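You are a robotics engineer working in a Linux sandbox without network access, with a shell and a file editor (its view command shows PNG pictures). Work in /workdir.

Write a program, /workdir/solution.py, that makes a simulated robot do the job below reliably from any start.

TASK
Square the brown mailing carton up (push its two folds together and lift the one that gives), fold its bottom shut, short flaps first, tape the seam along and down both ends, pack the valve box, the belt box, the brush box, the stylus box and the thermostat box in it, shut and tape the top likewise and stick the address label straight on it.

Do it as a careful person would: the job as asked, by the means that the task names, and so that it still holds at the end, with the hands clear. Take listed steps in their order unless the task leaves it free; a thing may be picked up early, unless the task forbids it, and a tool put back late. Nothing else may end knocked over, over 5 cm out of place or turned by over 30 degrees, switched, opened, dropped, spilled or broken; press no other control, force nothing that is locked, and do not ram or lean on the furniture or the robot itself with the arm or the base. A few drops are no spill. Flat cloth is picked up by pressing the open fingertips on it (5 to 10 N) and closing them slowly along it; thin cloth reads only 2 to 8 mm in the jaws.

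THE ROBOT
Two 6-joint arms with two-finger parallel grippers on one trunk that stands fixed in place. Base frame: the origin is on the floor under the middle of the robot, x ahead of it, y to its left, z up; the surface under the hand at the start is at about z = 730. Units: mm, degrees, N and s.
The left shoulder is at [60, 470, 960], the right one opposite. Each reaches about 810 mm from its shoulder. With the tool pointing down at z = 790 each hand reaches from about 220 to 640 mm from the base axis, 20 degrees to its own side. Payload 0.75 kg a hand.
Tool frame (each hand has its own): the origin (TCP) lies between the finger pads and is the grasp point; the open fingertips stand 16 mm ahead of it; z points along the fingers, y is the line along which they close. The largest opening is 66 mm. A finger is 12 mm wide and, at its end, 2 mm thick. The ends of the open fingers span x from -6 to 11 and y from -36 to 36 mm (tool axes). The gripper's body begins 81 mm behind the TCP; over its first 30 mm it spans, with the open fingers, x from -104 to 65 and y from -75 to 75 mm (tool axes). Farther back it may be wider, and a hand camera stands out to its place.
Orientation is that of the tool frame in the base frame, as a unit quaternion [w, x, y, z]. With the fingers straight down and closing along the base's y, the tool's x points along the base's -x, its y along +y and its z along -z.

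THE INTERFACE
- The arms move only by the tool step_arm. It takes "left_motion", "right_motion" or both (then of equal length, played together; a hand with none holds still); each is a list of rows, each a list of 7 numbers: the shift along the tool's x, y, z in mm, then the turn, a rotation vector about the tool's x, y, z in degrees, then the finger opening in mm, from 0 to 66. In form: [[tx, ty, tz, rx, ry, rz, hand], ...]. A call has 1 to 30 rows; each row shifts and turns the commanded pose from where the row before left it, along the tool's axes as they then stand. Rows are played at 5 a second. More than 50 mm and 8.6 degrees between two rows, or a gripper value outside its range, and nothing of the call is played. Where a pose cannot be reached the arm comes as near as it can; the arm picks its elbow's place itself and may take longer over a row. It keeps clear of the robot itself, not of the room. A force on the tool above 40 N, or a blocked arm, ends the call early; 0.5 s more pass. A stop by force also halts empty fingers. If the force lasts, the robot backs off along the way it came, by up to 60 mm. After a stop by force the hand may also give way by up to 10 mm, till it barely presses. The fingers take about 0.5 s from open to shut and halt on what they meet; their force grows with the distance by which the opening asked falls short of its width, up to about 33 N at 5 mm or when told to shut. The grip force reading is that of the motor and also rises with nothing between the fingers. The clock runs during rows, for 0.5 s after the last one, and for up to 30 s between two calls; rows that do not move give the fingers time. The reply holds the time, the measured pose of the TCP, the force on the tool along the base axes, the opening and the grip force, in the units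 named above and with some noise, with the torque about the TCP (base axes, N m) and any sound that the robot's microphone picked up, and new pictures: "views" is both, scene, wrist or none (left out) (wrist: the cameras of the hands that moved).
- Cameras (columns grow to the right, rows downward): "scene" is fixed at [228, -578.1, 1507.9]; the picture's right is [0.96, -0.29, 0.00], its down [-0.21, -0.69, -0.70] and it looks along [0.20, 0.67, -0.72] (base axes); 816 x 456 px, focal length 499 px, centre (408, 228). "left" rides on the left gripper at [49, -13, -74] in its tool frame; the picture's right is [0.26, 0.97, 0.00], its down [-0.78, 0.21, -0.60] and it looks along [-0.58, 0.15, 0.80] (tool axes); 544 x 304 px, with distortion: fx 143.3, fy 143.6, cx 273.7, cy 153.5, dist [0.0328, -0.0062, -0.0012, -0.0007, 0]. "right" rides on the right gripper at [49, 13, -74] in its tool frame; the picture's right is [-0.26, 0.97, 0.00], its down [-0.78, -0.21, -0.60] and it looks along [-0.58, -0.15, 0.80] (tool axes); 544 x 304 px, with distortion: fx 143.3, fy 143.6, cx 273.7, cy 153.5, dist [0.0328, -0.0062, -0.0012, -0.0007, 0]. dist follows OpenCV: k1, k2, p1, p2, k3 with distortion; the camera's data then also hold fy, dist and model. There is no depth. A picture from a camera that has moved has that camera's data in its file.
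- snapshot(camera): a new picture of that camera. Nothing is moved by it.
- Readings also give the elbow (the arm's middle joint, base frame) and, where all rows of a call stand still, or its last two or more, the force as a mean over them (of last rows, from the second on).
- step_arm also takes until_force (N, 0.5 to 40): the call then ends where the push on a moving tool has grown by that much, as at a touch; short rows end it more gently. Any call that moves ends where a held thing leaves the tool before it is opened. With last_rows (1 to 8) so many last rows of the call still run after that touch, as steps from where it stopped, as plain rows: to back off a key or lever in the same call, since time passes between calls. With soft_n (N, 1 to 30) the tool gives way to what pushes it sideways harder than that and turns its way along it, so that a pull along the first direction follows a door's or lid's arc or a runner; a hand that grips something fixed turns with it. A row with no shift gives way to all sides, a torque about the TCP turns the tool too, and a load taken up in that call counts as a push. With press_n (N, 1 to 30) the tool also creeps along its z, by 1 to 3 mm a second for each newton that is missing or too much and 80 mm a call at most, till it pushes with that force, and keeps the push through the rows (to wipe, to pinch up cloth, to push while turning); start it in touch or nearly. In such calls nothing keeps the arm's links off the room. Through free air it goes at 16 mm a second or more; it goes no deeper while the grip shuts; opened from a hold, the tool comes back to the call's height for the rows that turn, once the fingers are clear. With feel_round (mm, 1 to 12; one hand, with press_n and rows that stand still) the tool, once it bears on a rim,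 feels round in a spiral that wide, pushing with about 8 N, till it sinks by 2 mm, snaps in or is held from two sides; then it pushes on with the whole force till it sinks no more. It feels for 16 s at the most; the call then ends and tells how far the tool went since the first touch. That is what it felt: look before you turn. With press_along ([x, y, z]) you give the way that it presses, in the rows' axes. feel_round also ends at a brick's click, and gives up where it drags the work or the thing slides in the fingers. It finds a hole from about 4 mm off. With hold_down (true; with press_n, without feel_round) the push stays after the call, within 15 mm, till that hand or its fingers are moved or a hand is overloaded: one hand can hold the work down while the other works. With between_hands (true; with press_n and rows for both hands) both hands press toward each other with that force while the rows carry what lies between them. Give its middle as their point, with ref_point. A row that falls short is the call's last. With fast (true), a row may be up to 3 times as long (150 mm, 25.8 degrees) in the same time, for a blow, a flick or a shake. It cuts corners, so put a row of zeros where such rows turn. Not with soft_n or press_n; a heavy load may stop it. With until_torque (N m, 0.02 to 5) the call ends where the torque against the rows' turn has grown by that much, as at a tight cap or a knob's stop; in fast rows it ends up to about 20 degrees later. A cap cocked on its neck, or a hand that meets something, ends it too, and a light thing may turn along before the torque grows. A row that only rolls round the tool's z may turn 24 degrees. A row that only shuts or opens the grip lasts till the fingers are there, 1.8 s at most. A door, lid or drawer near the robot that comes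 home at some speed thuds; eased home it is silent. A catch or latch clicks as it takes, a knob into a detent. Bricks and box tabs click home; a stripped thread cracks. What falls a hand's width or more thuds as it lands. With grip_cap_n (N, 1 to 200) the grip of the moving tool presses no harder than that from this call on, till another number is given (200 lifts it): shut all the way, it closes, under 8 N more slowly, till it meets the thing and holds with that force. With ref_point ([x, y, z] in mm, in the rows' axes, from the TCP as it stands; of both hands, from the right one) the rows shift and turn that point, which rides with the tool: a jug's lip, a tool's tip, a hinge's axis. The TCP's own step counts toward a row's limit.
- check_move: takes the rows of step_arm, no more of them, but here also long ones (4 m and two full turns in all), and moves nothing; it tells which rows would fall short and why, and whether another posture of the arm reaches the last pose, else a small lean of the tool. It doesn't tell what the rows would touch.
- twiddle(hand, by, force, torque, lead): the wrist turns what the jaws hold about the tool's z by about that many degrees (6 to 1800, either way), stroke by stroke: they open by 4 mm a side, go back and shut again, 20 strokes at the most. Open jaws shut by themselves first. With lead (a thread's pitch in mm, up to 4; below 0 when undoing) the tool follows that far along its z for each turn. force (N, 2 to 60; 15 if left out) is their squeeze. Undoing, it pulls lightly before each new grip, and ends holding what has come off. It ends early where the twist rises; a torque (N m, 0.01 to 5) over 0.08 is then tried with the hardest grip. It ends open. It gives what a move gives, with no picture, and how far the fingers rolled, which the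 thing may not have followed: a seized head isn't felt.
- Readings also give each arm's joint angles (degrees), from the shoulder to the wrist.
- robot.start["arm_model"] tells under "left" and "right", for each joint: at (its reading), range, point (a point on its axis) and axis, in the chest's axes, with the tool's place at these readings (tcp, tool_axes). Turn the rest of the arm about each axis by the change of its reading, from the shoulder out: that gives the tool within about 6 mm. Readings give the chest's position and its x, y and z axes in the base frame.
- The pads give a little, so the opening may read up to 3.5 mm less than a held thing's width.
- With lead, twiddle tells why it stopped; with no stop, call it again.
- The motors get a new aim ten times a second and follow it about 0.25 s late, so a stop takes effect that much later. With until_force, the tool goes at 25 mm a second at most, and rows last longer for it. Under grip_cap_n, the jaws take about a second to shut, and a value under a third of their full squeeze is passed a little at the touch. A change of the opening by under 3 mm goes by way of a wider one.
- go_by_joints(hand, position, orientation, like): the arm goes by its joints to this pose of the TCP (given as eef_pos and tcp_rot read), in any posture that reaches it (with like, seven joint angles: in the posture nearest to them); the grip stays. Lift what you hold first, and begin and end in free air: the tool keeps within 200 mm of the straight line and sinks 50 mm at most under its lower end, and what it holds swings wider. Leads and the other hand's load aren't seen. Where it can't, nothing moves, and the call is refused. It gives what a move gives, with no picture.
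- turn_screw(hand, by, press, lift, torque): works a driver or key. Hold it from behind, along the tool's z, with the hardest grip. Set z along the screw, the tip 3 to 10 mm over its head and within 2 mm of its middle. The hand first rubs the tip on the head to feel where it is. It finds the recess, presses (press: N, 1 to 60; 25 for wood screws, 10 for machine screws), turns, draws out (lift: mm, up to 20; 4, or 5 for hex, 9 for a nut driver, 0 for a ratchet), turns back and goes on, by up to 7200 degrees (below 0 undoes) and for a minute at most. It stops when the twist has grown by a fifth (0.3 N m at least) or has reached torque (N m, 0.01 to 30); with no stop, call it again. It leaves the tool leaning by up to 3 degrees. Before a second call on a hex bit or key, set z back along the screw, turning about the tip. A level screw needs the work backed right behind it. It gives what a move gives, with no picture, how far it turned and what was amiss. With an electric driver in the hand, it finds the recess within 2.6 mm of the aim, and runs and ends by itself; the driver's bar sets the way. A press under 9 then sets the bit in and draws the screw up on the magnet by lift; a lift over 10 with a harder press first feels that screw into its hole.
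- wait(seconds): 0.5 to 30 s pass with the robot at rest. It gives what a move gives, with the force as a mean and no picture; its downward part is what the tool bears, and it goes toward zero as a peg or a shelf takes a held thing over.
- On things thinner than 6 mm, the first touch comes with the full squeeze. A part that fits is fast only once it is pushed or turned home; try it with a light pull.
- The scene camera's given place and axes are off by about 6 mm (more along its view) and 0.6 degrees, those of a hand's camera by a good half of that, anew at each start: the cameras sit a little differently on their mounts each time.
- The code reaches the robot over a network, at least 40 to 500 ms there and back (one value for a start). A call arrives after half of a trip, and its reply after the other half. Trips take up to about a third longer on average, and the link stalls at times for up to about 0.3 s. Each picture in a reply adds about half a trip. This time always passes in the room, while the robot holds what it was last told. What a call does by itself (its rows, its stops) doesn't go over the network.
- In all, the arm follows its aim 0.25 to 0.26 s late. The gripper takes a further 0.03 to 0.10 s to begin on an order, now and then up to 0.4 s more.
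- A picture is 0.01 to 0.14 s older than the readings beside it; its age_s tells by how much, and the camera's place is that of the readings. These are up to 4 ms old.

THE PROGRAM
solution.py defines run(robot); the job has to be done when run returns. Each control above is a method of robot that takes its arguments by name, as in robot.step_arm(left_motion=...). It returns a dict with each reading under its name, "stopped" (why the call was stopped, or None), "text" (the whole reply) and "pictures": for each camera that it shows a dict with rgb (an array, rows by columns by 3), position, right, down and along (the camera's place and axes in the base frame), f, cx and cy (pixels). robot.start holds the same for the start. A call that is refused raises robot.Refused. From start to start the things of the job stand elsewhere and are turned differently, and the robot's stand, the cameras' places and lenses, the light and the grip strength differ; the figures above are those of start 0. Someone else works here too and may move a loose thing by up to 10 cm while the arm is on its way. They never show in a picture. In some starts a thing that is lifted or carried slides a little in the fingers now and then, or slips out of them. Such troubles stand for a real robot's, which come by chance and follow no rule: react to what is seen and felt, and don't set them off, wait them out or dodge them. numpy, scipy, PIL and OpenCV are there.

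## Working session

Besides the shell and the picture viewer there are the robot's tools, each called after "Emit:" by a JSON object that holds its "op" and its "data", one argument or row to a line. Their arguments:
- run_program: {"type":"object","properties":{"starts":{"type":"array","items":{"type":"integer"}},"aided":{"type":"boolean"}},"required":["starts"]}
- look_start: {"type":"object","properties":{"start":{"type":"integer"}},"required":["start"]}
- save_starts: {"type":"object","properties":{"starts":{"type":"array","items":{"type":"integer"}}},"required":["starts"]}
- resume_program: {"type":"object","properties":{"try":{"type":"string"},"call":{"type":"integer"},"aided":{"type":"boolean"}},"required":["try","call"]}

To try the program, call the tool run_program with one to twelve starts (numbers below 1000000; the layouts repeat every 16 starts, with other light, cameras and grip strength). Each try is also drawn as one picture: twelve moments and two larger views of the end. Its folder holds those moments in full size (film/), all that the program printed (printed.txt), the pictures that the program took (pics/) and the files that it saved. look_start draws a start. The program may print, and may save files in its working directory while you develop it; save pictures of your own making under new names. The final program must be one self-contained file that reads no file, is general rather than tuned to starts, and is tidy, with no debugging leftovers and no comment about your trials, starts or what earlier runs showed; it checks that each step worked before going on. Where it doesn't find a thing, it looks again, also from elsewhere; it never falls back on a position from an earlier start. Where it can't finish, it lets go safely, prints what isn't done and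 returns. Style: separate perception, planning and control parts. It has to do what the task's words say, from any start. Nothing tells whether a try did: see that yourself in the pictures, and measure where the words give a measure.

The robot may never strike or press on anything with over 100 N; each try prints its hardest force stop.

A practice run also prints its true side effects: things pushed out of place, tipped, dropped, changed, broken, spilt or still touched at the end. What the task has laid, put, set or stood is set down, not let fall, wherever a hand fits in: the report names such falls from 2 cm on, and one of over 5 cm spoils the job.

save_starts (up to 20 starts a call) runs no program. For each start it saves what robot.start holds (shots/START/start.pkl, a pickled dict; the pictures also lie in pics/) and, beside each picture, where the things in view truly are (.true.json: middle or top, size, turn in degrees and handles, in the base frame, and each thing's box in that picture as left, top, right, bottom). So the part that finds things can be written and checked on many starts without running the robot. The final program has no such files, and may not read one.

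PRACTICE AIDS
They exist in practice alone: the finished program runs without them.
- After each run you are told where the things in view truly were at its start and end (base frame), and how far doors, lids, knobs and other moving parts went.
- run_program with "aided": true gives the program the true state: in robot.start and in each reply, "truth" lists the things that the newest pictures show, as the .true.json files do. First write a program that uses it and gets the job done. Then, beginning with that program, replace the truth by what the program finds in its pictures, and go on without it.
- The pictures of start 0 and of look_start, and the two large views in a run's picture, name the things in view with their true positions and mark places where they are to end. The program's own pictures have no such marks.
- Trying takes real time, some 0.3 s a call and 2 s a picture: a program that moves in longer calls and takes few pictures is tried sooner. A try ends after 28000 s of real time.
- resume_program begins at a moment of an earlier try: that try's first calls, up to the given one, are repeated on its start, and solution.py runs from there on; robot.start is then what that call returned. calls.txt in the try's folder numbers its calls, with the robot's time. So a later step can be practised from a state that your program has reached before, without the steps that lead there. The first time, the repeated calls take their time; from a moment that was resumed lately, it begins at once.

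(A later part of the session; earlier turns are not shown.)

```bash
cd /workdir; wc -l src/*.py; cat src/a_geometry.py src/b_control.py
```

```text
  136 src/a_geometry.py
  221 src/b_control.py
  275 src/c1_vision.py
  152 src/c2_eyes.py
  135 src/d1_layout.py
  545 src/d2_moves.py
  274 src/e_job.py
 1738 total
from functools import partial

import numpy as np
import cv2
from scipy.spatial import ConvexHull
from scipy.spatial.transform import Rotation


# ======================================================================================
# Geometry and kinematics (mm, degrees, N; base frame unless told otherwise)
# ======================================================================================

def vec(*a):
    return np.array(a, float)


X, Y, Z = np.eye(3)


def unit(v):
    return np.asarray(v, float) / np.linalg.norm(v)


def cos_sin(angle):
    return np.cos(np.radians(angle)), np.sin(np.radians(angle))


def heading(angle):
    return vec(*cos_sin(angle), 0)


def bearing(v):
    return np.degrees(np.arctan2(v[1], v[0]))


def wrap(angle, period=360.0):
    return (angle + period / 2) % period - period / 2


def rx(angle):
    c, s = cos_sin(angle)
    return np.array([[1, 0, 0], [0, c, -s], [0, s, c]])


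def ry(angle):
    c, s = cos_sin(angle)
    return np.array([[c, 0, s], [0, 1, 0], [-s, 0, c]])


def rz(angle):
    c, s = cos_sin(angle)
    return np.array([[c, -s, 0], [s, c, 0], [0, 0, 1]])


def rot(rotvec):
    return cv2.Rodrigues(np.radians(np.asarray(rotvec, float)))[0]


def rotvec(R):
    return Rotation.from_matrix(R).as_rotvec(degrees=True)


def cross(a, b):
    return vec(a[1] * b[2] - a[2] * b[1], a[2] * b[0] - a[0] * b[2], a[0] * b[1] - a[1] * b[0])


def pointing(yaw, pitch, roll=0.0):
    """Tool axes with the fingers toward `yaw`, `pitch` below level; at roll 0 they close sideways."""
    return rz(yaw) @ ry(90 + pitch) @ rz(roll)


SIDE = {'left': 1, 'right': -1}
JOINT_LOW = vec(-175, -104, 2, -175, -105, -175)
JOINT_HIGH = vec(175, 70, 178, 175, 126, 175)
JOINT_SIGN = {'left': vec(-1, 1, 1, -1, 1, -1), 'right': np.ones(6)}
UPPER_ARM, FOREARM, WRIST_TO_TCP = vec(60, 0, 300), 300.0, 200.0


def shoulder(hand):
    return vec(60, 470 * SIDE[hand], 960)


def chain(hand, q):
    """Points and directions of the six joint axes, and the tool pose."""
    R1 = rz(q[0])
    R2 = R1 @ ry(q[1])
    R3 = R2 @ ry(q[2])
    R4 = R3 @ rz(q[3])
    R6 = R4 @ ry(q[4]) @ rz(q[5])
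    base = shoulder(hand)
    elbow = base + R2 @ UPPER_ARM
    wrist = elbow + FOREARM * R3[:, 2]
    points = np.array([base, base, elbow, wrist, wrist, wrist])
    axes = np.array([Z, R1[:, 1], R1[:, 1], R3[:, 2], R4[:, 1], R6[:, 2]])
    return points, axes, wrist + WRIST_TO_TCP * R6[:, 2], R6


def forward(hand, q):
    return chain(hand, q)[2:]


def postures(hand, p, R):
    """All joint vectors (elbow up) that put the tool at this pose; the wrist's roll may lie beyond its stops."""
    w = p - WRIST_TO_TCP * R[:, 2] - shoulder(hand)
    upper, d = np.linalg.norm(UPPER_ARM), np.linalg.norm(w)
    if not 60 < d < upper + FOREARM - 1:
        return []
    crook = np.degrees(np.arctan2(UPPER_ARM[0], UPPER_ARM[2]))
    q1 = bearing(w)
    q2 = np.degrees(np.arctan2(np.hypot(w[0], w[1]), w[2])
                    - np.arccos((upper ** 2 + d ** 2 - FOREARM ** 2) / (2 * upper * d))) - crook
    q3 = 180 + crook - np.degrees(np.arccos((upper ** 2 + FOREARM ** 2 - d ** 2) / (2 * upper * FOREARM)))
    M = (rz(q1) @ ry(q2 + q3)).T @ R
    found = []
    for s in (1, -1):
        q = vec(q1, q2, q3, bearing(s * M[:2, 2]), s * np.degrees(np.arccos(np.clip(M[2, 2], -1, 1))),
                bearing((-s * M[2, 0], s * M[2, 1])))
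        if (q >= JOINT_LOW)[:5].all() and (q <= JOINT_HIGH)[:5].all():
            found.append(q)
    return found


def inverse(hand, p, R, near=vec(0, 0, 90, 0, 60, 0)):
    found = (vec(*q[:5], near[5] + wrap(q[5] - near[5])) for q in postures(hand, p, R))
    return min(found, key=lambda q: np.abs(q - near)[3:].sum(), default=None)


def read_pose(reply, hand):
    w, x, y, z = reply[hand + '_tcp_rot']
    return vec(*reply[hand + '_eef_pos']), Rotation.from_quat([x, y, z, w]).as_matrix()


def read_joints(reply, hand):
    coarse = vec(*reply[hand + '_joint angles'])[[0, 1, 3, 4, 5, 6]] * JOINT_SIGN[hand]
    fine = inverse(hand, *read_pose(reply, hand), coarse)
    return fine if fine is not None and np.abs(fine - coarse).max() < 1 else coarse
# ======================================================================================
# Control: true poses and wanted forces are turned into rows for the soft, sagging arms
# ======================================================================================

STIFFNESS = np.radians(vec(80, 265, 227, 38, 66, 10.4))     # N m per degree of each joint
FRICTION = vec(0.22, 0.57, 0.45, 0.17, 0.11, 0.33)          # degrees by which a joint stops short
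UNCARRIED = (0.7, 0.8, 0.1)                                 # kg that sag at elbow, wrist and hand
FINGERTIP = vec(0, 0, 16)
NO_FORCE = np.zeros(3)


class Trouble(Exception):
    """A step did not come off."""


class Way:
    """A way point: the tool's point `at` goes to `p` and pushes there with the force `push`."""

    def __init__(self, p, R, grip=None, push=NO_FORCE, at=np.zeros(3)):
        self.R, self.grip, self.push, self.at = R, grip, np.asarray(push, float), at
        self.p = np.asarray(p, float)

    def point(self, at):
        return self.p + self.R @ (at - self.at)

    def toward(self, goal, share):
        start = self.point(goal.at)
        return Way(start + share * (goal.p - start), self.R @ rot(share * rotvec(self.R.T @ goal.R)),
                   goal.grip, self.push + share * (goal.push - self.push), goal.at)

    def moved(self, shift=NO_FORCE, grip=None, push=NO_FORCE):
        return Way(self.p + shift, self.R, grip, push, self.at)

    @property
    def tcp(self):
        return self.p - self.R @ self.at


class Place:
    """Where a thing stands: its origin and the way its first axis points."""

    def __init__(self, origin, yaw):
        self.origin, self.yaw, self.R = np.asarray(origin, float), float(yaw), rz(yaw)

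    def point(self, *local):
        return self.origin + self.R @ vec(*local)

    def local(self, point):
        return (point - self.origin) @ self.R

    def shifted(self, *local, turn=0.0):
        return Place(self.point(*local), self.yaw + turn)

    def toward(self, other, share):
        return Place(self.origin + share * (other.origin - self.origin), self.yaw + share * wrap(other.yaw - self.yaw))

    def gap(self, other, radius=100.0):
        """By how much a point `radius` from the origin differs, at most, between the two places."""
        return np.linalg.norm((self.origin - other.origin)[:2]) + radius * abs(np.radians(wrap(self.yaw - other.yaw)))

    def way(self, local, R, grip=None, push=NO_FORCE, at=FINGERTIP):
        return Way(self.point(*local), self.R @ R, grip, self.R @ push, at)


class Arm:
    """One arm's calibration, what it was last told, and the model of its sag and friction."""

    def __init__(self, hand):
        self.hand = hand
        self.offset = np.zeros(6)       # true joint angles less the read ones
        self.bias = np.zeros(6)         # what the sag model was seen to miss
        self.drag = np.zeros(6)         # the way in which each joint last slid
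        self.load = (0.0, np.zeros(3))  # mass and centre of what the hand carries
        self.grip = 66.0
        self.q = self.aim = self.command = None

    def lead(self, q, way, drag):
        """By how much the motors must be told to go beyond q to get there and push as wanted."""
        points, axes, tcp, R = chain(self.hand, q)
        loads = [(points[2], 9.81 * UNCARRIED[0] * Z, 2), (points[3], 9.81 * UNCARRIED[1] * Z, 3),
                 (tcp - 100 * R[:, 2], 9.81 * UNCARRIED[2] * Z, 6),
                 (tcp + R @ self.load[1], 9.81 * self.load[0] * Z, 6), (tcp + R @ way.at, way.push, 6)]
        torque = np.zeros(6)
        for place, force, joints in loads:
            torque[:joints] += (np.cross(place - points, force) * axes).sum(1)[:joints] / 1000
        return torque / STIFFNESS + drag * FRICTION + self.bias

    def rows(self, steps):
        """Rows for a list of (joint angles, way point), each with the state that it leaves."""
        q, drag, command, grip, out = self.q, self.drag, self.command, self.grip, []
        for q_next, way in steps:
            drag = np.clip(drag + (q_next - q) / 0.25, -1, 1)
            q, grip = q_next, grip if way.grip is None else float(way.grip)
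            p, R = forward(self.hand, q - self.offset + self.lead(q, way, drag))
            shift, turn = command[1].T @ (p - command[0]), rotvec(command[1].T @ R)
            shift *= min(1, 49.5 / max(np.linalg.norm(shift), 1e-9))
            turn *= min(1, 8.5 / max(np.linalg.norm(turn), 1e-9))
            command = (command[0] + command[1] @ shift, command[1] @ rot(turn))
            out.append(([float(v) for v in (*shift, *turn, grip)], (q, way, drag, command, grip)))
        return out

    def within_stops(self, q):
        return vec(*q[:5], self.offset[5] + np.clip(q[5] - self.offset[5], -173, 173))

    def solve(self, ways):
        q, steps = self.q, []
        for way in ways:
            q_next = inverse(self.hand, way.tcp, way.R, q)
            if q_next is None or np.abs(q_next - q).max() > 45:
                raise Trouble(f'the {self.hand} hand cannot reach {way.p.round()}')
            q = self.within_stops(q_next)
            steps.append((q, way))
        return steps


class Body:
    """Both arms and the link to the robot."""

    def __init__(self, robot):
        self.robot, self.reply = robot, robot.start
        self.arms = {hand: Arm(hand) for hand in SIDE}
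        self.sounds = []

    def joints(self, hand):
        return read_joints(self.reply, hand) + self.arms[hand].offset

    def where(self, hand, at=np.zeros(3)):
        """The measured true pose, as a way point of the tool's point `at`."""
        p, R = forward(hand, self.joints(hand))
        return Way(p + R @ at, R, at=at)

    def aim(self, hand):
        return self.arms[hand].aim

    def width(self, hand):
        return self.reply[hand + '_grip_width']

    def force(self, hand):
        return vec(*self.reply.get(hand + '_mean force', self.reply[hand + '_force']))

    def anchor(self, hand, q=None):
        """Gives the arm an absolute command, so that the rows after it start from a known one."""
        arm = self.arms[hand]
        now = self.joints(hand)
        q = now if q is None else q
        arm.q, arm.aim = q, Way(*forward(hand, q))
        arm.drag, arm.bias = np.clip((q - now) / 0.25, -1, 1), np.zeros(6)
        told = q - arm.offset + arm.lead(q, arm.aim, arm.drag)
        arm.command = p, R = forward(hand, told)
        x, y, z, w = Rotation.from_matrix(R).as_quat()
        like = np.insert(told * JOINT_SIGN[hand], 2, 0.0)
        self.reply = self.robot.go_by_joints(hand=hand, position=p.tolist(), orientation=[w, x, y, z],
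                                             like=like.tolist())

    def play(self, steps, still=0, **options):
        """Plays (joint angles, way point) steps of one or both arms together."""
        count = max(len(s) for s in steps.values()) + still
        rows = {hand: self.arms[hand].rows(s + s[-1:] * (count - len(s))) for hand, s in steps.items()}
        for first in range(0, count, 30):
            part = {hand: r[first:first + 30] for hand, r in rows.items()}
            self.reply = self.robot.step_arm(**{hand + '_motion': [row for row, _ in r] for hand, r in part.items()},
                                             **options)
            self.sounds += self.reply.get('heard', '').replace(',', ' ').split()
            for hand, r in part.items():
                arm = self.arms[hand]
                arm.q, arm.aim, arm.drag, arm.command, arm.grip = r[-1][1]
            if self.reply['stopped']:
                for hand in part:
                    arm = self.arms[hand]
                    arm.q, arm.aim, arm.command = self.joints(hand), self.where(hand), read_pose(self.reply, hand)
                raise Trouble(self.reply['stopped'])

    def move(self, speed=30.0, turn=6.0, still=0, **paths):
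        """Straight moves through way points, given by hand; the two hands keep in step."""
        paths = {hand: [w] if isinstance(w, Way) else w for hand, w in paths.items()}
        last = {hand: self.arms[hand].aim for hand in paths}
        fine = {hand: [] for hand in paths}
        for goals in zip(*paths.values()):
            pairs = [(last[hand], goal) for hand, goal in zip(paths, goals)]
            count = max(int(np.ceil(max(np.linalg.norm(b.p - a.point(b.at)) / speed,
                                        np.linalg.norm(b.tcp - a.tcp) / 40,
                                        np.linalg.norm(rotvec(a.R.T @ b.R)) / turn,
                                        np.linalg.norm(b.push - a.push) / 6, 1e-3))) for a, b in pairs)
            for hand, (a, b) in zip(paths, pairs):
                fine[hand] += [a.toward(b, (i + 1) / count) for i in range(count)]
                last[hand] = b
        self.play({hand: self.arms[hand].solve(ways) for hand, ways in fine.items()}, still)

    def swing(self, grip=None, **goals):
        """Moves in free air, straight in the joints, to joint angles given by hand."""
        count = 1
        while True:
            steps = {}
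            for hand, goal in goals.items():
                start = self.arms[hand].q
                path = [start + (goal - start) * i / count for i in range(count + 1)]
                steps[hand] = [(q, Way(*forward(hand, q), grip)) for q in path]
            excess = max(max(np.linalg.norm(b.p - a.p) / 42, np.linalg.norm(rotvec(a.R.T @ b.R)) / 7.5,
                             np.abs(qb - qa).max() / 12)
                         for s in steps.values() for (qa, a), (qb, b) in zip(s, s[1:]))
            if excess <= 1:
                return self.play({hand: s[1:] for hand, s in steps.items()})
            count = max(count + 1, int(count * excess))

    def wait(self, seconds):
        self.reply = self.robot.wait(seconds=seconds)

    def settle(self, *hands, within=1.5, tries=2):
        """In free air: takes out what the arms are seen to lie off their aims."""
        for _ in range(tries):
            off = [hand for hand in hands
                   if np.linalg.norm(self.where(hand, self.aim(hand).at).p - self.aim(hand).p) > within]
            if not off:
                return
            for hand in off:
                arm = self.arms[hand]
                miss = arm.q - self.joints(hand)
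                miss[np.abs(miss) < 0.07] = 0
                arm.bias = np.clip(arm.bias + miss, -4, 4)
                arm.drag = np.where(miss * arm.drag < 0, 0.8 * np.sign(miss), arm.drag)
            self.play({hand: [(self.arms[hand].q, self.aim(hand))] for hand in off})
```

```bash
cd /workdir; cat src/d1_layout.py; sed -n 1,330p src/d2_moves.py
```

```text
# ======================================================================================
# Planning, part 1: where on the table the carton is worked on
# ======================================================================================

def ring(us, vs, z):
    """Points about 25 mm apart round a level rectangle."""
    along, across = (np.linspace(*ends, 2 + int(ends[1] - ends[0]) // 25) for ends in (us, vs))
    return np.vstack([block(along, vs, [z]), block(us, across, [z])])


class Station:
    """What a part of the job asks of the carton's place, in the carton's frame: the points that carton and hands
    sweep, those that need the table under them, and the places that the wrists must reach."""

    def __init__(self, x, y, yaw, swept, resting, wrists):
        self.wish, self.swept, self.resting, self.wrists = Place((x, y, TABLE_Z), yaw), np.vstack(swept), resting, wrists


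SQUARING = Station(380, -80, -90,
                   [ring((-215, 190), (-131, 131), 0), ring((-302, -190), (-31, 31), 18), ring((-345, -190), (-75, 75), 55),
                    ring((190, 225), (-31, 31), 5), ring((190, 309), (-50, 50), 58), ring((190, 327), (-75, 75), 90)],
                   block((-190, 190), (-85, 85), [0]), [('right', (-30, 0, 310))])
PACKING = Station(360, 55, -76,
                  [ring((-150, 140), (-90, 90), 0), ring((-200, 113), (-90, 90), 30), ring((113, 285), (-109, -43), 40),
                   ring((113, 333), (-112, 57), 65), ring((-293, 250), (-50, 50), 72), ring((-113, 113), (-152, 152), 95)],
                  block((-60, 60), (-70, 70), [0]), [('right', (99, -58, 440)), ('left', (6, 0, 400)), ('left', (-149, 175, 400))])
TAPING = Station(385, -30, -57,
                 [ring((-125, 125), (-90, 90), 0), ring((-165, 165), (-40, 40), 65), ring((-240, 230), (-50, 50), 92)],
                 np.vstack([block((-113, 113), [0], [0]), block((-60, 60), (-80, 80), [0])]),
                 [('right', (-257, -193, 309)), ('left', (-143, 166, 410)), ('right', (262, 0, 320))])


def distance(points, place, low, high):
    """How far points lie outside a block; negative inside it."""
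    beyond = np.maximum(low - place.local(points), place.local(points) - high)
    return np.linalg.norm(np.maximum(beyond, 0), axis=-1) + np.minimum(beyond.max(-1), 0)


GRIPPER = np.vstack([block((-6, 11), (-35, 0, 35), [16]), block((-15, 15), (-75, 0, 75), (-111, -81)),
                     block((-104, -60), (-21, 21), (-128, -92)), block([65], (-25, 25), (-111, -66)),
                     block((-28, 28), (-28, 28), (-140, -190, -235))])


class Room:
    """The table and what stands on it: `things` maps shapes to places, `carton` is the block that the carton fills."""

    def __init__(self, things):
        self.things, self.carton = things, None
        self.carried = {hand: np.zeros((0, 3)) for hand in SIDE}

    def blocks(self):
        things = self.things
        return [(Place(TABLE_Z * Z, 0), (-400, -700, -100), (175, 700, 103)),       # the robot's stand
                (things[TABLE], (415, -820, -50), (700, -200, 60)),                 # the cluttered back of the table
                (things[TABLE], (490, -820, -50), (700, -390, 290)),
                (things[LABEL], (-36, -60, -120), (86, 60, 3)), (things[LABEL], (-57, -38, -20), (0, 38, 3)),
                (things[GUN], (-14, -62, -50), (153, 63, 56)), (things[GUN], (-157, -29, -50), (0, -6, 44)),
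                (things[BOARD], (-100, -150, -50), (100, 150, 9)),
                *((things[shape], vec(*BOXES[name]) * (-0.5, -0.5, -1), vec(*BOXES[name]) * (0.5, 0.5, 1))
                  for name, shape in BOX_SHAPES.items() if shape in things)]

    def strain(self, station, origins, yaw):
        """For an array of origins: by how much the station lacks room, table and reach there."""
        def spread(points):
            return origins[:, None] + np.asarray(points, float) @ rz(yaw).T

        swept = spread(station.swept)
        lacks = [20 - distance(swept, *solid).min(1) for solid in self.blocks()]
        lacks.append(-self.things[TABLE].local(spread(station.resting))[..., 0].min(1))
        lacks += [0.6 * (np.linalg.norm(spread([wrist])[:, 0] - shoulder(hand), axis=1) - 545) for hand, wrist in station.wrists]
        return np.linalg.norm(np.maximum(lacks, 0), axis=0)

    def choose(self, station):
        """The place near the wished one that suits the station best."""
        wish = best = station.wish
        for step in (24, 8, 3):
            span = np.arange(-3, 4) * step
            origins, options = best.origin + block(span, span, [0]), []
            for turned in best.yaw + span / 6:
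                cost = (self.strain(station, origins, turned) ** 2 + (np.linalg.norm(origins - wish.origin, axis=1) / 10) ** 2
                        + ((turned - wish.yaw) / 1.5) ** 2)
                options.append((cost.min(), Place(origins[cost.argmin()], turned)))
            best = min(options, key=lambda option: option[0])[1]
        return best

    def shortfall(self, station, place, best):
        """By how much the place is worse than the best one."""
        here, there = (self.strain(station, p.origin[None], p.yaw)[0] for p in (place, best))
        return here - there

    def detour(self, flat, goal):
        """The place by way of which the flat carton slides to the goal with the least rubbing on other things."""
        def cost(via):
            path = [a.toward(b, share) for a, b in ((flat, via), (via, goal)) for share in np.linspace(0.1, 1, 8)]
            points = np.array([place.origin + ring((-190, 190), (-131, 131), 4) @ place.R.T for place in path])
            rubbing = sum((np.maximum(10 - distance(points, *solid).min(1), 0) ** 2).sum() for solid in self.blocks())
            return rubbing + flat.gap(via) + via.gap(goal)

        middle = flat.toward(goal, 0.5)
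        return min((Place(middle.origin + shift, flat.toward(goal, share).yaw)
                    for shift in block((0, -25, -50, 20), (0, 25, 50, 80, -25), [0]) for share in (0.5, 0.1, 1)), key=cost)

    def leeway(self, moving, **joints):
        """How near the moving arms come to anything, the other arm included, in this posture."""
        clouds = {}
        for hand, q in joints.items():
            points, _, tcp, R = chain(hand, q)
            forearm = np.linspace(points[2], points[3], 5) - 30 * Z
            clouds[hand] = np.vstack([tcp + np.vstack([GRIPPER, self.carried[hand]]) @ R.T, forearm])
        points = np.vstack([clouds[hand] for hand in moving])
        return min(points[:, 2].min() - TABLE_Z, np.linalg.norm(clouds['left'][:, None] - clouds['right'], axis=2).min() - 15,
                   *(distance(points, *solid).min() for solid in self.blocks() + [self.carton] if solid))

    def route(self, starts, goals):
        """The legs of a swing that keeps clear: straight if that will do, else with the arms raised on the way."""
        def posture(a, b, share):
            return {**starts, **{hand: a[hand] + share * (b[hand] - a[hand]) for hand in goals}}

        def raised(joints, by):
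            return {hand: np.maximum(joints[hand] - vec(0, by, 0, 0, 0, 0), JOINT_LOW + 20 * vec(0, 1, 0, 0, 0, 0)) for hand in goals}

        def spare(joints):
            """The leeway beyond what is asked, which grows with the distance from the swing's ends."""
            asked = (leeway + 0.25 * min(np.linalg.norm(forward(hand, joints[hand])[0] - forward(hand, end[hand])[0]) for hand in goals)
                     for end, leeway in ends)
            return self.leeway(goals, **joints) - min(42, *asked)

        ends, options = [(end, self.leeway(goals, **end)) for end in (starts, {**starts, **goals})], []
        for first, last in (0, 0), (12, 0), (0, 12), (15, 15), (30, 10), (10, 30), (30, 30), (45, 45):
            legs = [raised(starts, first)] * (first > 0) + [raised(goals, last)] * (last > 0) + [goals]
            options.append((min(spare(posture(a, b, share)) for a, b in zip([starts] + legs, legs)
                                for share in np.linspace(0, 1, 3 + int(max(np.abs(b[h] - a[h]).max() for h in goals) / 8))), legs))
            if options[-1][0] >= -5:
                break
        return max(options, key=lambda option: option[0])[1]
# ======================================================================================
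# Planning, part 2: the steps of the job, as way points in the frames of the things
# ======================================================================================

HANDS = {'left': -1, 'right': 1}        # the end of the carton at which each hand works
PARK = {'left': vec(-20, -25, 95, 0, 80, 0), 'right': vec(-15, -25, 95, 0, 80, 0)}

# Where each box goes in the carton (u, v), how far along it the fingers hold it, and the pitch that fits the hand in.
SLOTS = {'valve': (-50, 36, 20, 96), 'belt': (54, 32, 18, 98), 'brush': (-60, -36, 16, 101),
         'stylus': (64, -36, 12, 105), 'thermostat': (5, -36, 0, 79)}

TIP_EDGE = vec(-6, 0, 16)
GUN_TO_TOOL = pointing(0, 90, 180)
GUN_GRIP, GUN_ROLLER, GUN_RIM, GUN_MASS = vec(-44, -17.5, 22), vec(141, -48, 29), vec(141, -48, 0), vec(25, 0, 29)
GUN_READY = vec(0, -15, 113, 0, -18, 0)
GUN_BULK = np.vstack([drum(38, 11, 52, (4, 54))[::3], block((-157, 153), (-60, -6), (4, 54))])


def on_gun(point):
    """A point of the held tape gun, in the tool's frame."""
    return (point - GUN_GRIP) @ GUN_TO_TOOL


def pinch_height(size):
    return size[2] - min(size[2] - 9, 18)


def ease(hand, way):
    """How far, in degrees, the arm stays from its stops and from being straight at this way point."""
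    return max((min(q[4], q[2] - 35, (JOINT_HIGH - q).min(), (q - JOINT_LOW).min()) for q in postures(hand, way.tcp, way.R)), default=-99)


class Moves:
    """The hands' motions for each step, given where the things are."""

    def __init__(self, body, room):
        self.body, self.room = body, room
        self.gun_path = None        # while the gun is held: the way by which it was lifted
        self.box_from = None        # while a box is held: the grasp in which it was found

    def travel(self, grip=None, **goals):
        for leg in self.room.route({hand: arm.q for hand, arm in self.body.arms.items()}, goals):
            self.body.swing(grip, **leg)

    def carrying(self, hand, mass=0.0, centre=np.zeros(3), points=np.zeros((0, 3))):
        self.body.arms[hand].load, self.room.carried[hand] = (mass, centre), points

    def approach(self, grip=None, wrist_up=(), **ways):
        """Swings to way points in free air; the hands named in `wrist_up` bend their wrists the other way."""
        goals = {}
        for hand, way in ways.items():
            found = [q for q in postures(hand, way.tcp, way.R) if (q[4] < 0) == (hand in wrist_up)]
            if not found:
                raise Trouble(f'the {hand} hand cannot reach {way.p.round()}')
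            goals[hand] = self.body.arms[hand].within_stops(found[0])
        self.travel(grip, **goals)

    def park(self, *hands):
        self.travel(**{hand: PARK[hand] for hand in hands or HANDS})

    def withdraw(self):
        """After a mishap: both hands go back along their fingers and up, and start afresh from there."""
        for hand in HANDS:
            for back, up in (12, 8), (0, 50), (0, 50), (0, 50), (0, 50), (0, 50):
                now = self.body.aim(hand)
                if (now.tcp + np.vstack([FINGERTIP, self.room.carried[hand]]) @ now.R.T)[:, 2].min() < TABLE_Z + 290:
                    try:
                        self.body.move(**{hand: now.moved(up * Z - back * now.R[:, 2])}, speed=20)
                    except Trouble:
                        continue
            self.body.anchor(hand)

    def let_go(self):
        """After a mishap: frees the hands, and puts back what they still hold."""
        body = self.body
        self.withdraw()
        try:
            if self.gun_path and body.width('right') > 15:
                self.park('left')
                self.put_gun_back()
            if self.box_from and body.width('left') > 15:
                self.approach(left=self.box_from.moved(160 * Z))
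                body.move(left=[self.box_from.moved(30 * Z), self.box_from, self.box_from.moved(grip=66)], speed=12, still=2)
                body.move(left=self.box_from.moved(160 * Z))
        except Trouble:
            self.withdraw()
        self.gun_path = self.box_from = None
        self.carrying('left')
        self.carrying('right')

    def both(self, make, *specs, hands=HANDS, **options):
        self.body.move(**{hand: [make(HANDS[hand], *spec) for spec in specs] for hand in hands}, **options)

    def enter(self, make, *spec, hands=HANDS, wrist_up=()):
        self.approach(make(1, *spec).grip, wrist_up, **{hand: make(HANDS[hand], *spec) for hand in hands})

    def gaze(self, aside=0, distance=260, pitch=58, **targets):
        """Points the hand cameras, fingers shut, at these points: from the shoulders' side, or from `aside` of it."""
        ways = {}
        for hand, target in targets.items():
            yaw = bearing(target - shoulder(hand)) - SIDE[hand] * aside
            options = (Way(target - distance * R[:, 2], R) for R in (pointing(yaw, pitch + more) for more in (0, -10, 10, -20, 20, 30)))
            ways[hand] = max(options, key=lambda way: min(ease(hand, way), 12))
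        self.approach(0, **ways)
        self.body.wait(0.5)

    # ---- the flat carton; its frame is in its middle and its folds lie 190 mm to either side ----

    def slide_flat(self, flat, goal, last_look):
        """Presses on the flat carton with both hands and draws it over the table."""
        def finger(end, place, z, push=0.0, drag=NO_FORCE):
            way = place.way((100 * end - 30, 0, z), pointing(90 + 90 * end, 66), 0)
            return way.moved(push=drag - push * Z)

        via = self.room.detour(flat, goal)
        self.enter(finger, flat, 150)
        self.both(finger, (flat, 35))
        self.body.settle('left', 'right', within=3)
        last_look()
        self.both(finger, (flat, 12), (flat, 9, 4.5), speed=8)
        for start, end in (flat, via), (via, goal):
            drag = 3.5 * (end.origin - start.origin) / max(start.gap(end), 15)
            self.both(finger, (start, 9, 4.5, drag), (end, 9, 4.5, drag), (end, 9, 4.5, drag), speed=10, turn=3)
        self.both(finger, (goal, 9, 4.5), (goal, 14), speed=10)
        self.both(finger, (goal, 150))

    def square_up(self, flat, opened, last_look):
        """The left hand backs the left fold, the right one pushes and lifts the right fold, from the angle to which it has `opened`.
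        It takes it well past upright, since the creases spring back."""
        def backstop(u, z, pitch, push=NO_FORCE):
            return flat.way((u, 0, z), pointing(0, pitch), 60, push, TIP_EDGE)

        def pusher(u, z, pitch, push=NO_FORCE):
            return flat.way((u, 0, z + rise), pointing(180, pitch), 60, push, TIP_EDGE)

        def backing(angle, force):
            pitch = np.interp(angle, (25, 90), (75, 45))
            return backstop(-194, 12 * cos_sin(pitch)[0], pitch, vec(0.36 * force, 0, -5))

        def raising(angle, push=NO_FORCE):
            c, s = cos_sin(angle)
            return pusher(18 + 162 * c, 4 + 160 * s, np.interp(angle, (20, 70, 100, 140), (65, 55, 55, 68)), push)

        body, rise = self.body, 0.0
        if opened:
            self.approach(60, left=backing(opened, 0).moved(190 * Z), right=raising(opened - 15).moved(110 * Z))
            body.move(left=backing(opened, 0), right=raising(opened - 15), speed=12)
        else:
            self.approach(60, left=backstop(-200, 170, 75), right=pusher(210, 170, 65))
            body.move(left=backstop(-200, 22, 75), right=pusher(210, 22, 65))
            body.settle('left', 'right')
            last_look()
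            body.move(left=backstop(-193, 3, 75, -5 * Z), right=pusher(210, 7, 65, -4 * Z), speed=5)
            rise = np.clip(flat.local(body.where('right', TIP_EDGE).p)[2] - 6, -4, 7)      # the table's height, as felt
            self.mark(f'felt {rise:.1f}')
            body.move(right=pusher(208, 8, 65))
            body.settle('right')
            body.move(right=pusher(189, 7.5, 65), speed=5)
            self.mark('touch')
            body.move(left=[backing(0, f) for f in (10, 16, 16, 20)], speed=4,
                      right=[pusher(186, z, 65, -f * X) for z, f in ((7.5, 10), (7.5, 16), (16, 16), (22, 20))])
            self.mark('lift')
        arc = [(angle, f) for angle, f in ((12, 20), (25, 14), (40, 8), (60, 4), (80, 2), (92, 2)) if angle > opened]
        body.move(left=[backing(*step) for step in arc], right=[raising(angle, -f * X) for angle, f in arc], speed=8, turn=4)
        body.move(right=raising(96, vec(-1, 0, -4.5)))
        self.mark('up')
        body.move(left=[backstop(-225, 40, 50), backstop(-290, 230, 50)])
        body.move(right=[raising(angle, -4 * Z) for angle in (110, 125, 140)], speed=8)
        body.wait(6)
        self.mark('bent')
        body.move(right=[raising(angle) for angle in (125, 105, 85, 65)], speed=10)
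        body.move(right=pusher(160, 260, 58), speed=20)

    # ---- carrying the carton between both hands ----

    @staticmethod
    def clasp(spot, spins):
        """Way points of both hands' open fingertips on a spot of the end walls."""
        def make(end, centre, yaw, roll, tilts, gap, squeeze):
            G, R = rz(yaw) @ rx(roll), pointing(90 + 90 * end, 0, spins[end > 0]) @ ry(tilts[end > 0])
            return Way(centre + G @ (spot + end * (113.5 + gap) * X), G @ R, 60, squeeze * (0.06 * Z - end * G[:, 0]), FINGERTIP)
        return make

    def stand_on_head(self, tube, goal):
        """Lifts the lying tube by its end walls and stands it on its top flaps."""
        hands = self.clasp(vec(0, -12, 10), (45, -45))
        start, end = tube.origin + 83.5 * Z, goal.origin + 131.5 * Z
        middle = vec(*(start + end)[:2] / 2, 905)
        tilts, squeeze = (25, 25), 8
        self.enter(hands, start + 130 * Z, tube.yaw, 0, tilts, 45, 0, wrist_up=HANDS)
        self.both(hands, (start, tube.yaw, 0, tilts, 25, 0))
        self.body.settle('left', 'right', within=3)
        self.both(hands, (start, tube.yaw, 0, tilts, 0, 0), (start, tube.yaw, 0, tilts, 0, squeeze), speed=6)
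        self.mark('clasp')
        self.both(hands, (start + 50 * Z, tube.yaw, 0, tilts, 0, squeeze), (middle, (tube.yaw + goal.yaw) / 2, -45, tilts, 0, squeeze),
                  (end + 30 * Z, goal.yaw, -90, tilts, 0, squeeze), speed=15, turn=5)
        self.mark('rolled')
        self.both(hands, (end - 2 * Z, goal.yaw, -90, tilts, 0, squeeze), speed=5)
        self.both(hands, (end - 2 * Z, goal.yaw, -90, tilts, 0, 0), (end, goal.yaw, -90, tilts, 25, 0), speed=8)
        self.both(hands, (end + 130 * Z, goal.yaw, -90, tilts, 35, 0))

    def turn_over(self, carton, goal):
        """Lifts the carton off its top flaps and sets it down on its taped bottom."""
        hands = self.clasp(vec(0, 0, -10), (0, 180))
        start, end = carton.origin + 131.5 * Z, goal.origin + 52.5 * Z
        middle = vec(*(start + end)[:2] / 2, 950)
        low, level, steep, squeeze = (15, -35), (0, 0), (-48, 42), 12
        self.enter(hands, start + 80 * Z, carton.yaw, 0, (5, -30), 30, 0, wrist_up=['left'])
        self.both(hands, (start, carton.yaw, 0, low, 22, 0))
        self.body.settle('left', 'right', within=3)
        self.both(hands, (start, carton.yaw, 0, low, 0, 0), (start, carton.yaw, 0, low, 0, squeeze), speed=6)
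        self.both(hands, (start + 30 * Z, carton.yaw, 0, (10, -30), 0, squeeze),
                  *((middle, goal.yaw, roll, level, 0, squeeze) for roll in (0, 90, 180)),
                  (end + 25 * Z, goal.yaw, 180, steep, 0, squeeze), speed=15, turn=5)
        self.both(hands, (end - 2 * Z, goal.yaw, 180, steep, 0, squeeze), speed=5)
        self.both(hands, (end - 2 * Z, goal.yaw, 180, steep, 0, 0), (end, goal.yaw, 180, steep, 30, 0), speed=8)
        self.both(hands, (end + 150 * Z, goal.yaw, 180, steep, 45, 0))

    def carry(self, carton, goal, loaded):
        """Moves the standing carton by its end walls: the empty one just clear of the table, the loaded one sliding."""
        hands = self.clasp(np.zeros(3), (0, 0))
        height, lift, pitches, squeeze = (66, 0, (32, 54), 10) if loaded else (140, 12, (22, 48), 11)
        start, end = carton.origin + height * Z, goal.origin + height * Z
        self.enter(hands, start + 110 * Z, carton.yaw, 0, (10, 45), 35, 0, wrist_up=['left'])
        self.both(hands, (start, carton.yaw, 0, pitches, 22, 0))
        self.body.settle('left', 'right', within=3)
        self.both(hands, (start, carton.yaw, 0, pitches, 0, 0), (start, carton.yaw, 0, pitches, 0, squeeze), speed=6)
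        self.both(hands, (start + lift * Z, carton.yaw, 0, pitches, 0, squeeze), (end + lift * Z, goal.yaw, 0, pitches, 0, squeeze),
                  speed=10, turn=3)
        self.both(hands, (end - 2 * Z, goal.yaw, 0, pitches, 0, squeeze), (end - 2 * Z, goal.yaw, 0, pitches, 0, 0), speed=5)
        self.both(hands, (end, goal.yaw, 0, pitches, 15, 0), speed=8)
        self.both(hands, (end + 90 * Z, goal.yaw, 0, (10, 45), 25, 0))

    # ---- flaps; `rim` has its origin in the middle of the opening, level with the long flaps' hinges ----

    def flare_long_flaps(self, rim, angle, folded):
        """Bends both long flaps outward, which makes room for the hands between them."""
        def finger(end, v, z, push=NO_FORCE):
            u = np.interp(v, (20, 55), (22 * end, -12 - 20 * end))
            return rim.way((u, -end * v, z), pointing(90 + 90 * end, 48, 90 + 90 * end), 0, push)

        def on_flap(end, angle, push):
            c, s = cos_sin(angle)
            return finger(end, 81.5 + 60 * s - 4 * c, 60 * c + 4 * s, push * vec(0, -end * c, -s))

        if folded:
            self.enter(finger, 0, 110)
            self.body.settle('left', 'right')
            self.both(finger, (0, 25), (25, 28), (55, 48), speed=8)
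        else:
            self.enter(finger, 60, 105)
            self.both(finger, (60, 60), speed=20)
        self.both(on_flap, (0, 0), (25, 2), (50, 2.5), ((50 + angle) / 2, 2.7), (angle, 2.7), speed=10)
        self.body.wait(3)
        self.mark('flared')
        self.both(on_flap, (0.7 * angle, 0), (0.4 * angle, 0), speed=15)
        self.both(finger, (100, 110))

    def fold_short_flaps(self, rim, loaded):
        """Folds both short flaps far beyond level and holds them there, so that they spring back to about level.
        In the loaded carton the tall boxes stop the left one early."""
        def finger(end, u, z, pitch, push=NO_FORCE):
            return rim.way((end * u, 0, z), rx(12 * (end > 0)) @ pointing(90 + 90 * end, pitch, 90 + 90 * end), 8, push)

        def on_flap(end, angle, push):
            angle = min(angle, {-1: 130 if loaded else 145, 1: 154 if loaded else 158}[end])
            c, s = cos_sin(angle)
            return finger(end, 111.5 - 50 * s + 5 * c, -3.5 + 50 * c + 5 * s, np.interp(angle, (0, 90, 150), (60, 68, 86 if end > 0 else 78)),
                          -push * vec(end * c, 0, s))

        self.enter(finger, 145, 110, 60)
        self.both(finger, (135, 50, 60), speed=20)
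        self.body.settle('left', 'right', within=3)
        self.both(on_flap, (0, 0), (30, 2.5), (60, 4), (90, 4.5), (115, 5), (140, 6), (160, 6.5), speed=9)
        self.body.wait(9)
        self.mark('short')
        self.both(on_flap, (90, 0), (55, 0), speed=15)
        self.both(finger, (110, 115, 60))

    def fold_long_flaps(self, rim, loaded):
        """Lifts the flared long flaps and creases them shut; they spring about half way back.
        On the loaded carton the left hand first lies across its short flap, and the hands take turns."""
        def finger(end, v, z, push=NO_FORCE):
            R = pointing(max(170, 95 - rim.yaw), 50, 180) if end > 0 else pointing(0, 50)
            return rim.way((-10 + 20 * loaded * (end > 0), -end * v, z), R, 0, push)

        def on_flap(end, angle, push):
            c, s = cos_sin(angle)
            v, z = (87 - 81 * s, 81 * c - 27) if angle < 0 else (81.5 - 48 * s + 5 * c, 48 * c + 5 * s)
            return finger(end, v, z, push * vec(0, end * c, -s))

        def across(z, push=0.0):
            return rim.way((-72, 28, z), pointing(0, 25), 0, -push * Z)

        if loaded:
            self.approach(0, left=across(115))
            self.body.move(left=[across(35), across(-6, 4), across(-8, 15)], speed=10)
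        for hands in (['right'], ['left']) if loaded else (HANDS,):
            if hands == ['left']:
                self.body.move(left=[across(30), across(115)])
            self.enter(finger, 175, 90, hands=hands)
            self.both(finger, (175, 13), hands=hands, speed=20)
            self.both(on_flap, (-65, 0), (-45, 0), (-20, 1.5), (0, 2.5), (30, 3), (60, 3.5), (90, 4), (98, 7 + 3.5 * loaded), hands=hands, speed=11)
            self.mark('long')
        self.body.wait(8)
        self.both(on_flap, (70, 0), (30, 0), speed=15)
        self.both(finger, (90, 100))

    def hold_shut(self, rim):
        """The left hand presses both long flaps down, a finger on either side of the seam."""
        def astride(z, push=0.0):
            return rim.way((-50, 0, z), pointing(-15, 60), 66, -push * Z)

        self.approach(66, left=astride(100))
        self.body.settle('left')
        self.body.move(left=[astride(60), astride(8, 5), astride(6, 12)], speed=10)

    # ---- the boxes ----

    def check_grip(self, hand, width):
        if not -4.5 < self.body.width(hand) - width < 2.5:
            raise Trouble('it does not lie right in the fingers')

    def pick(self, name, box, size, last_look):
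        """Takes a box across its width. `size` is the box's as it lies."""
        body, (along, pitch) = self.body, SLOTS[name][2:]

        def grasp(place, height=None):
            return place.way((along, 0, height or pinch_height(size)), pointing(0, pitch))
```

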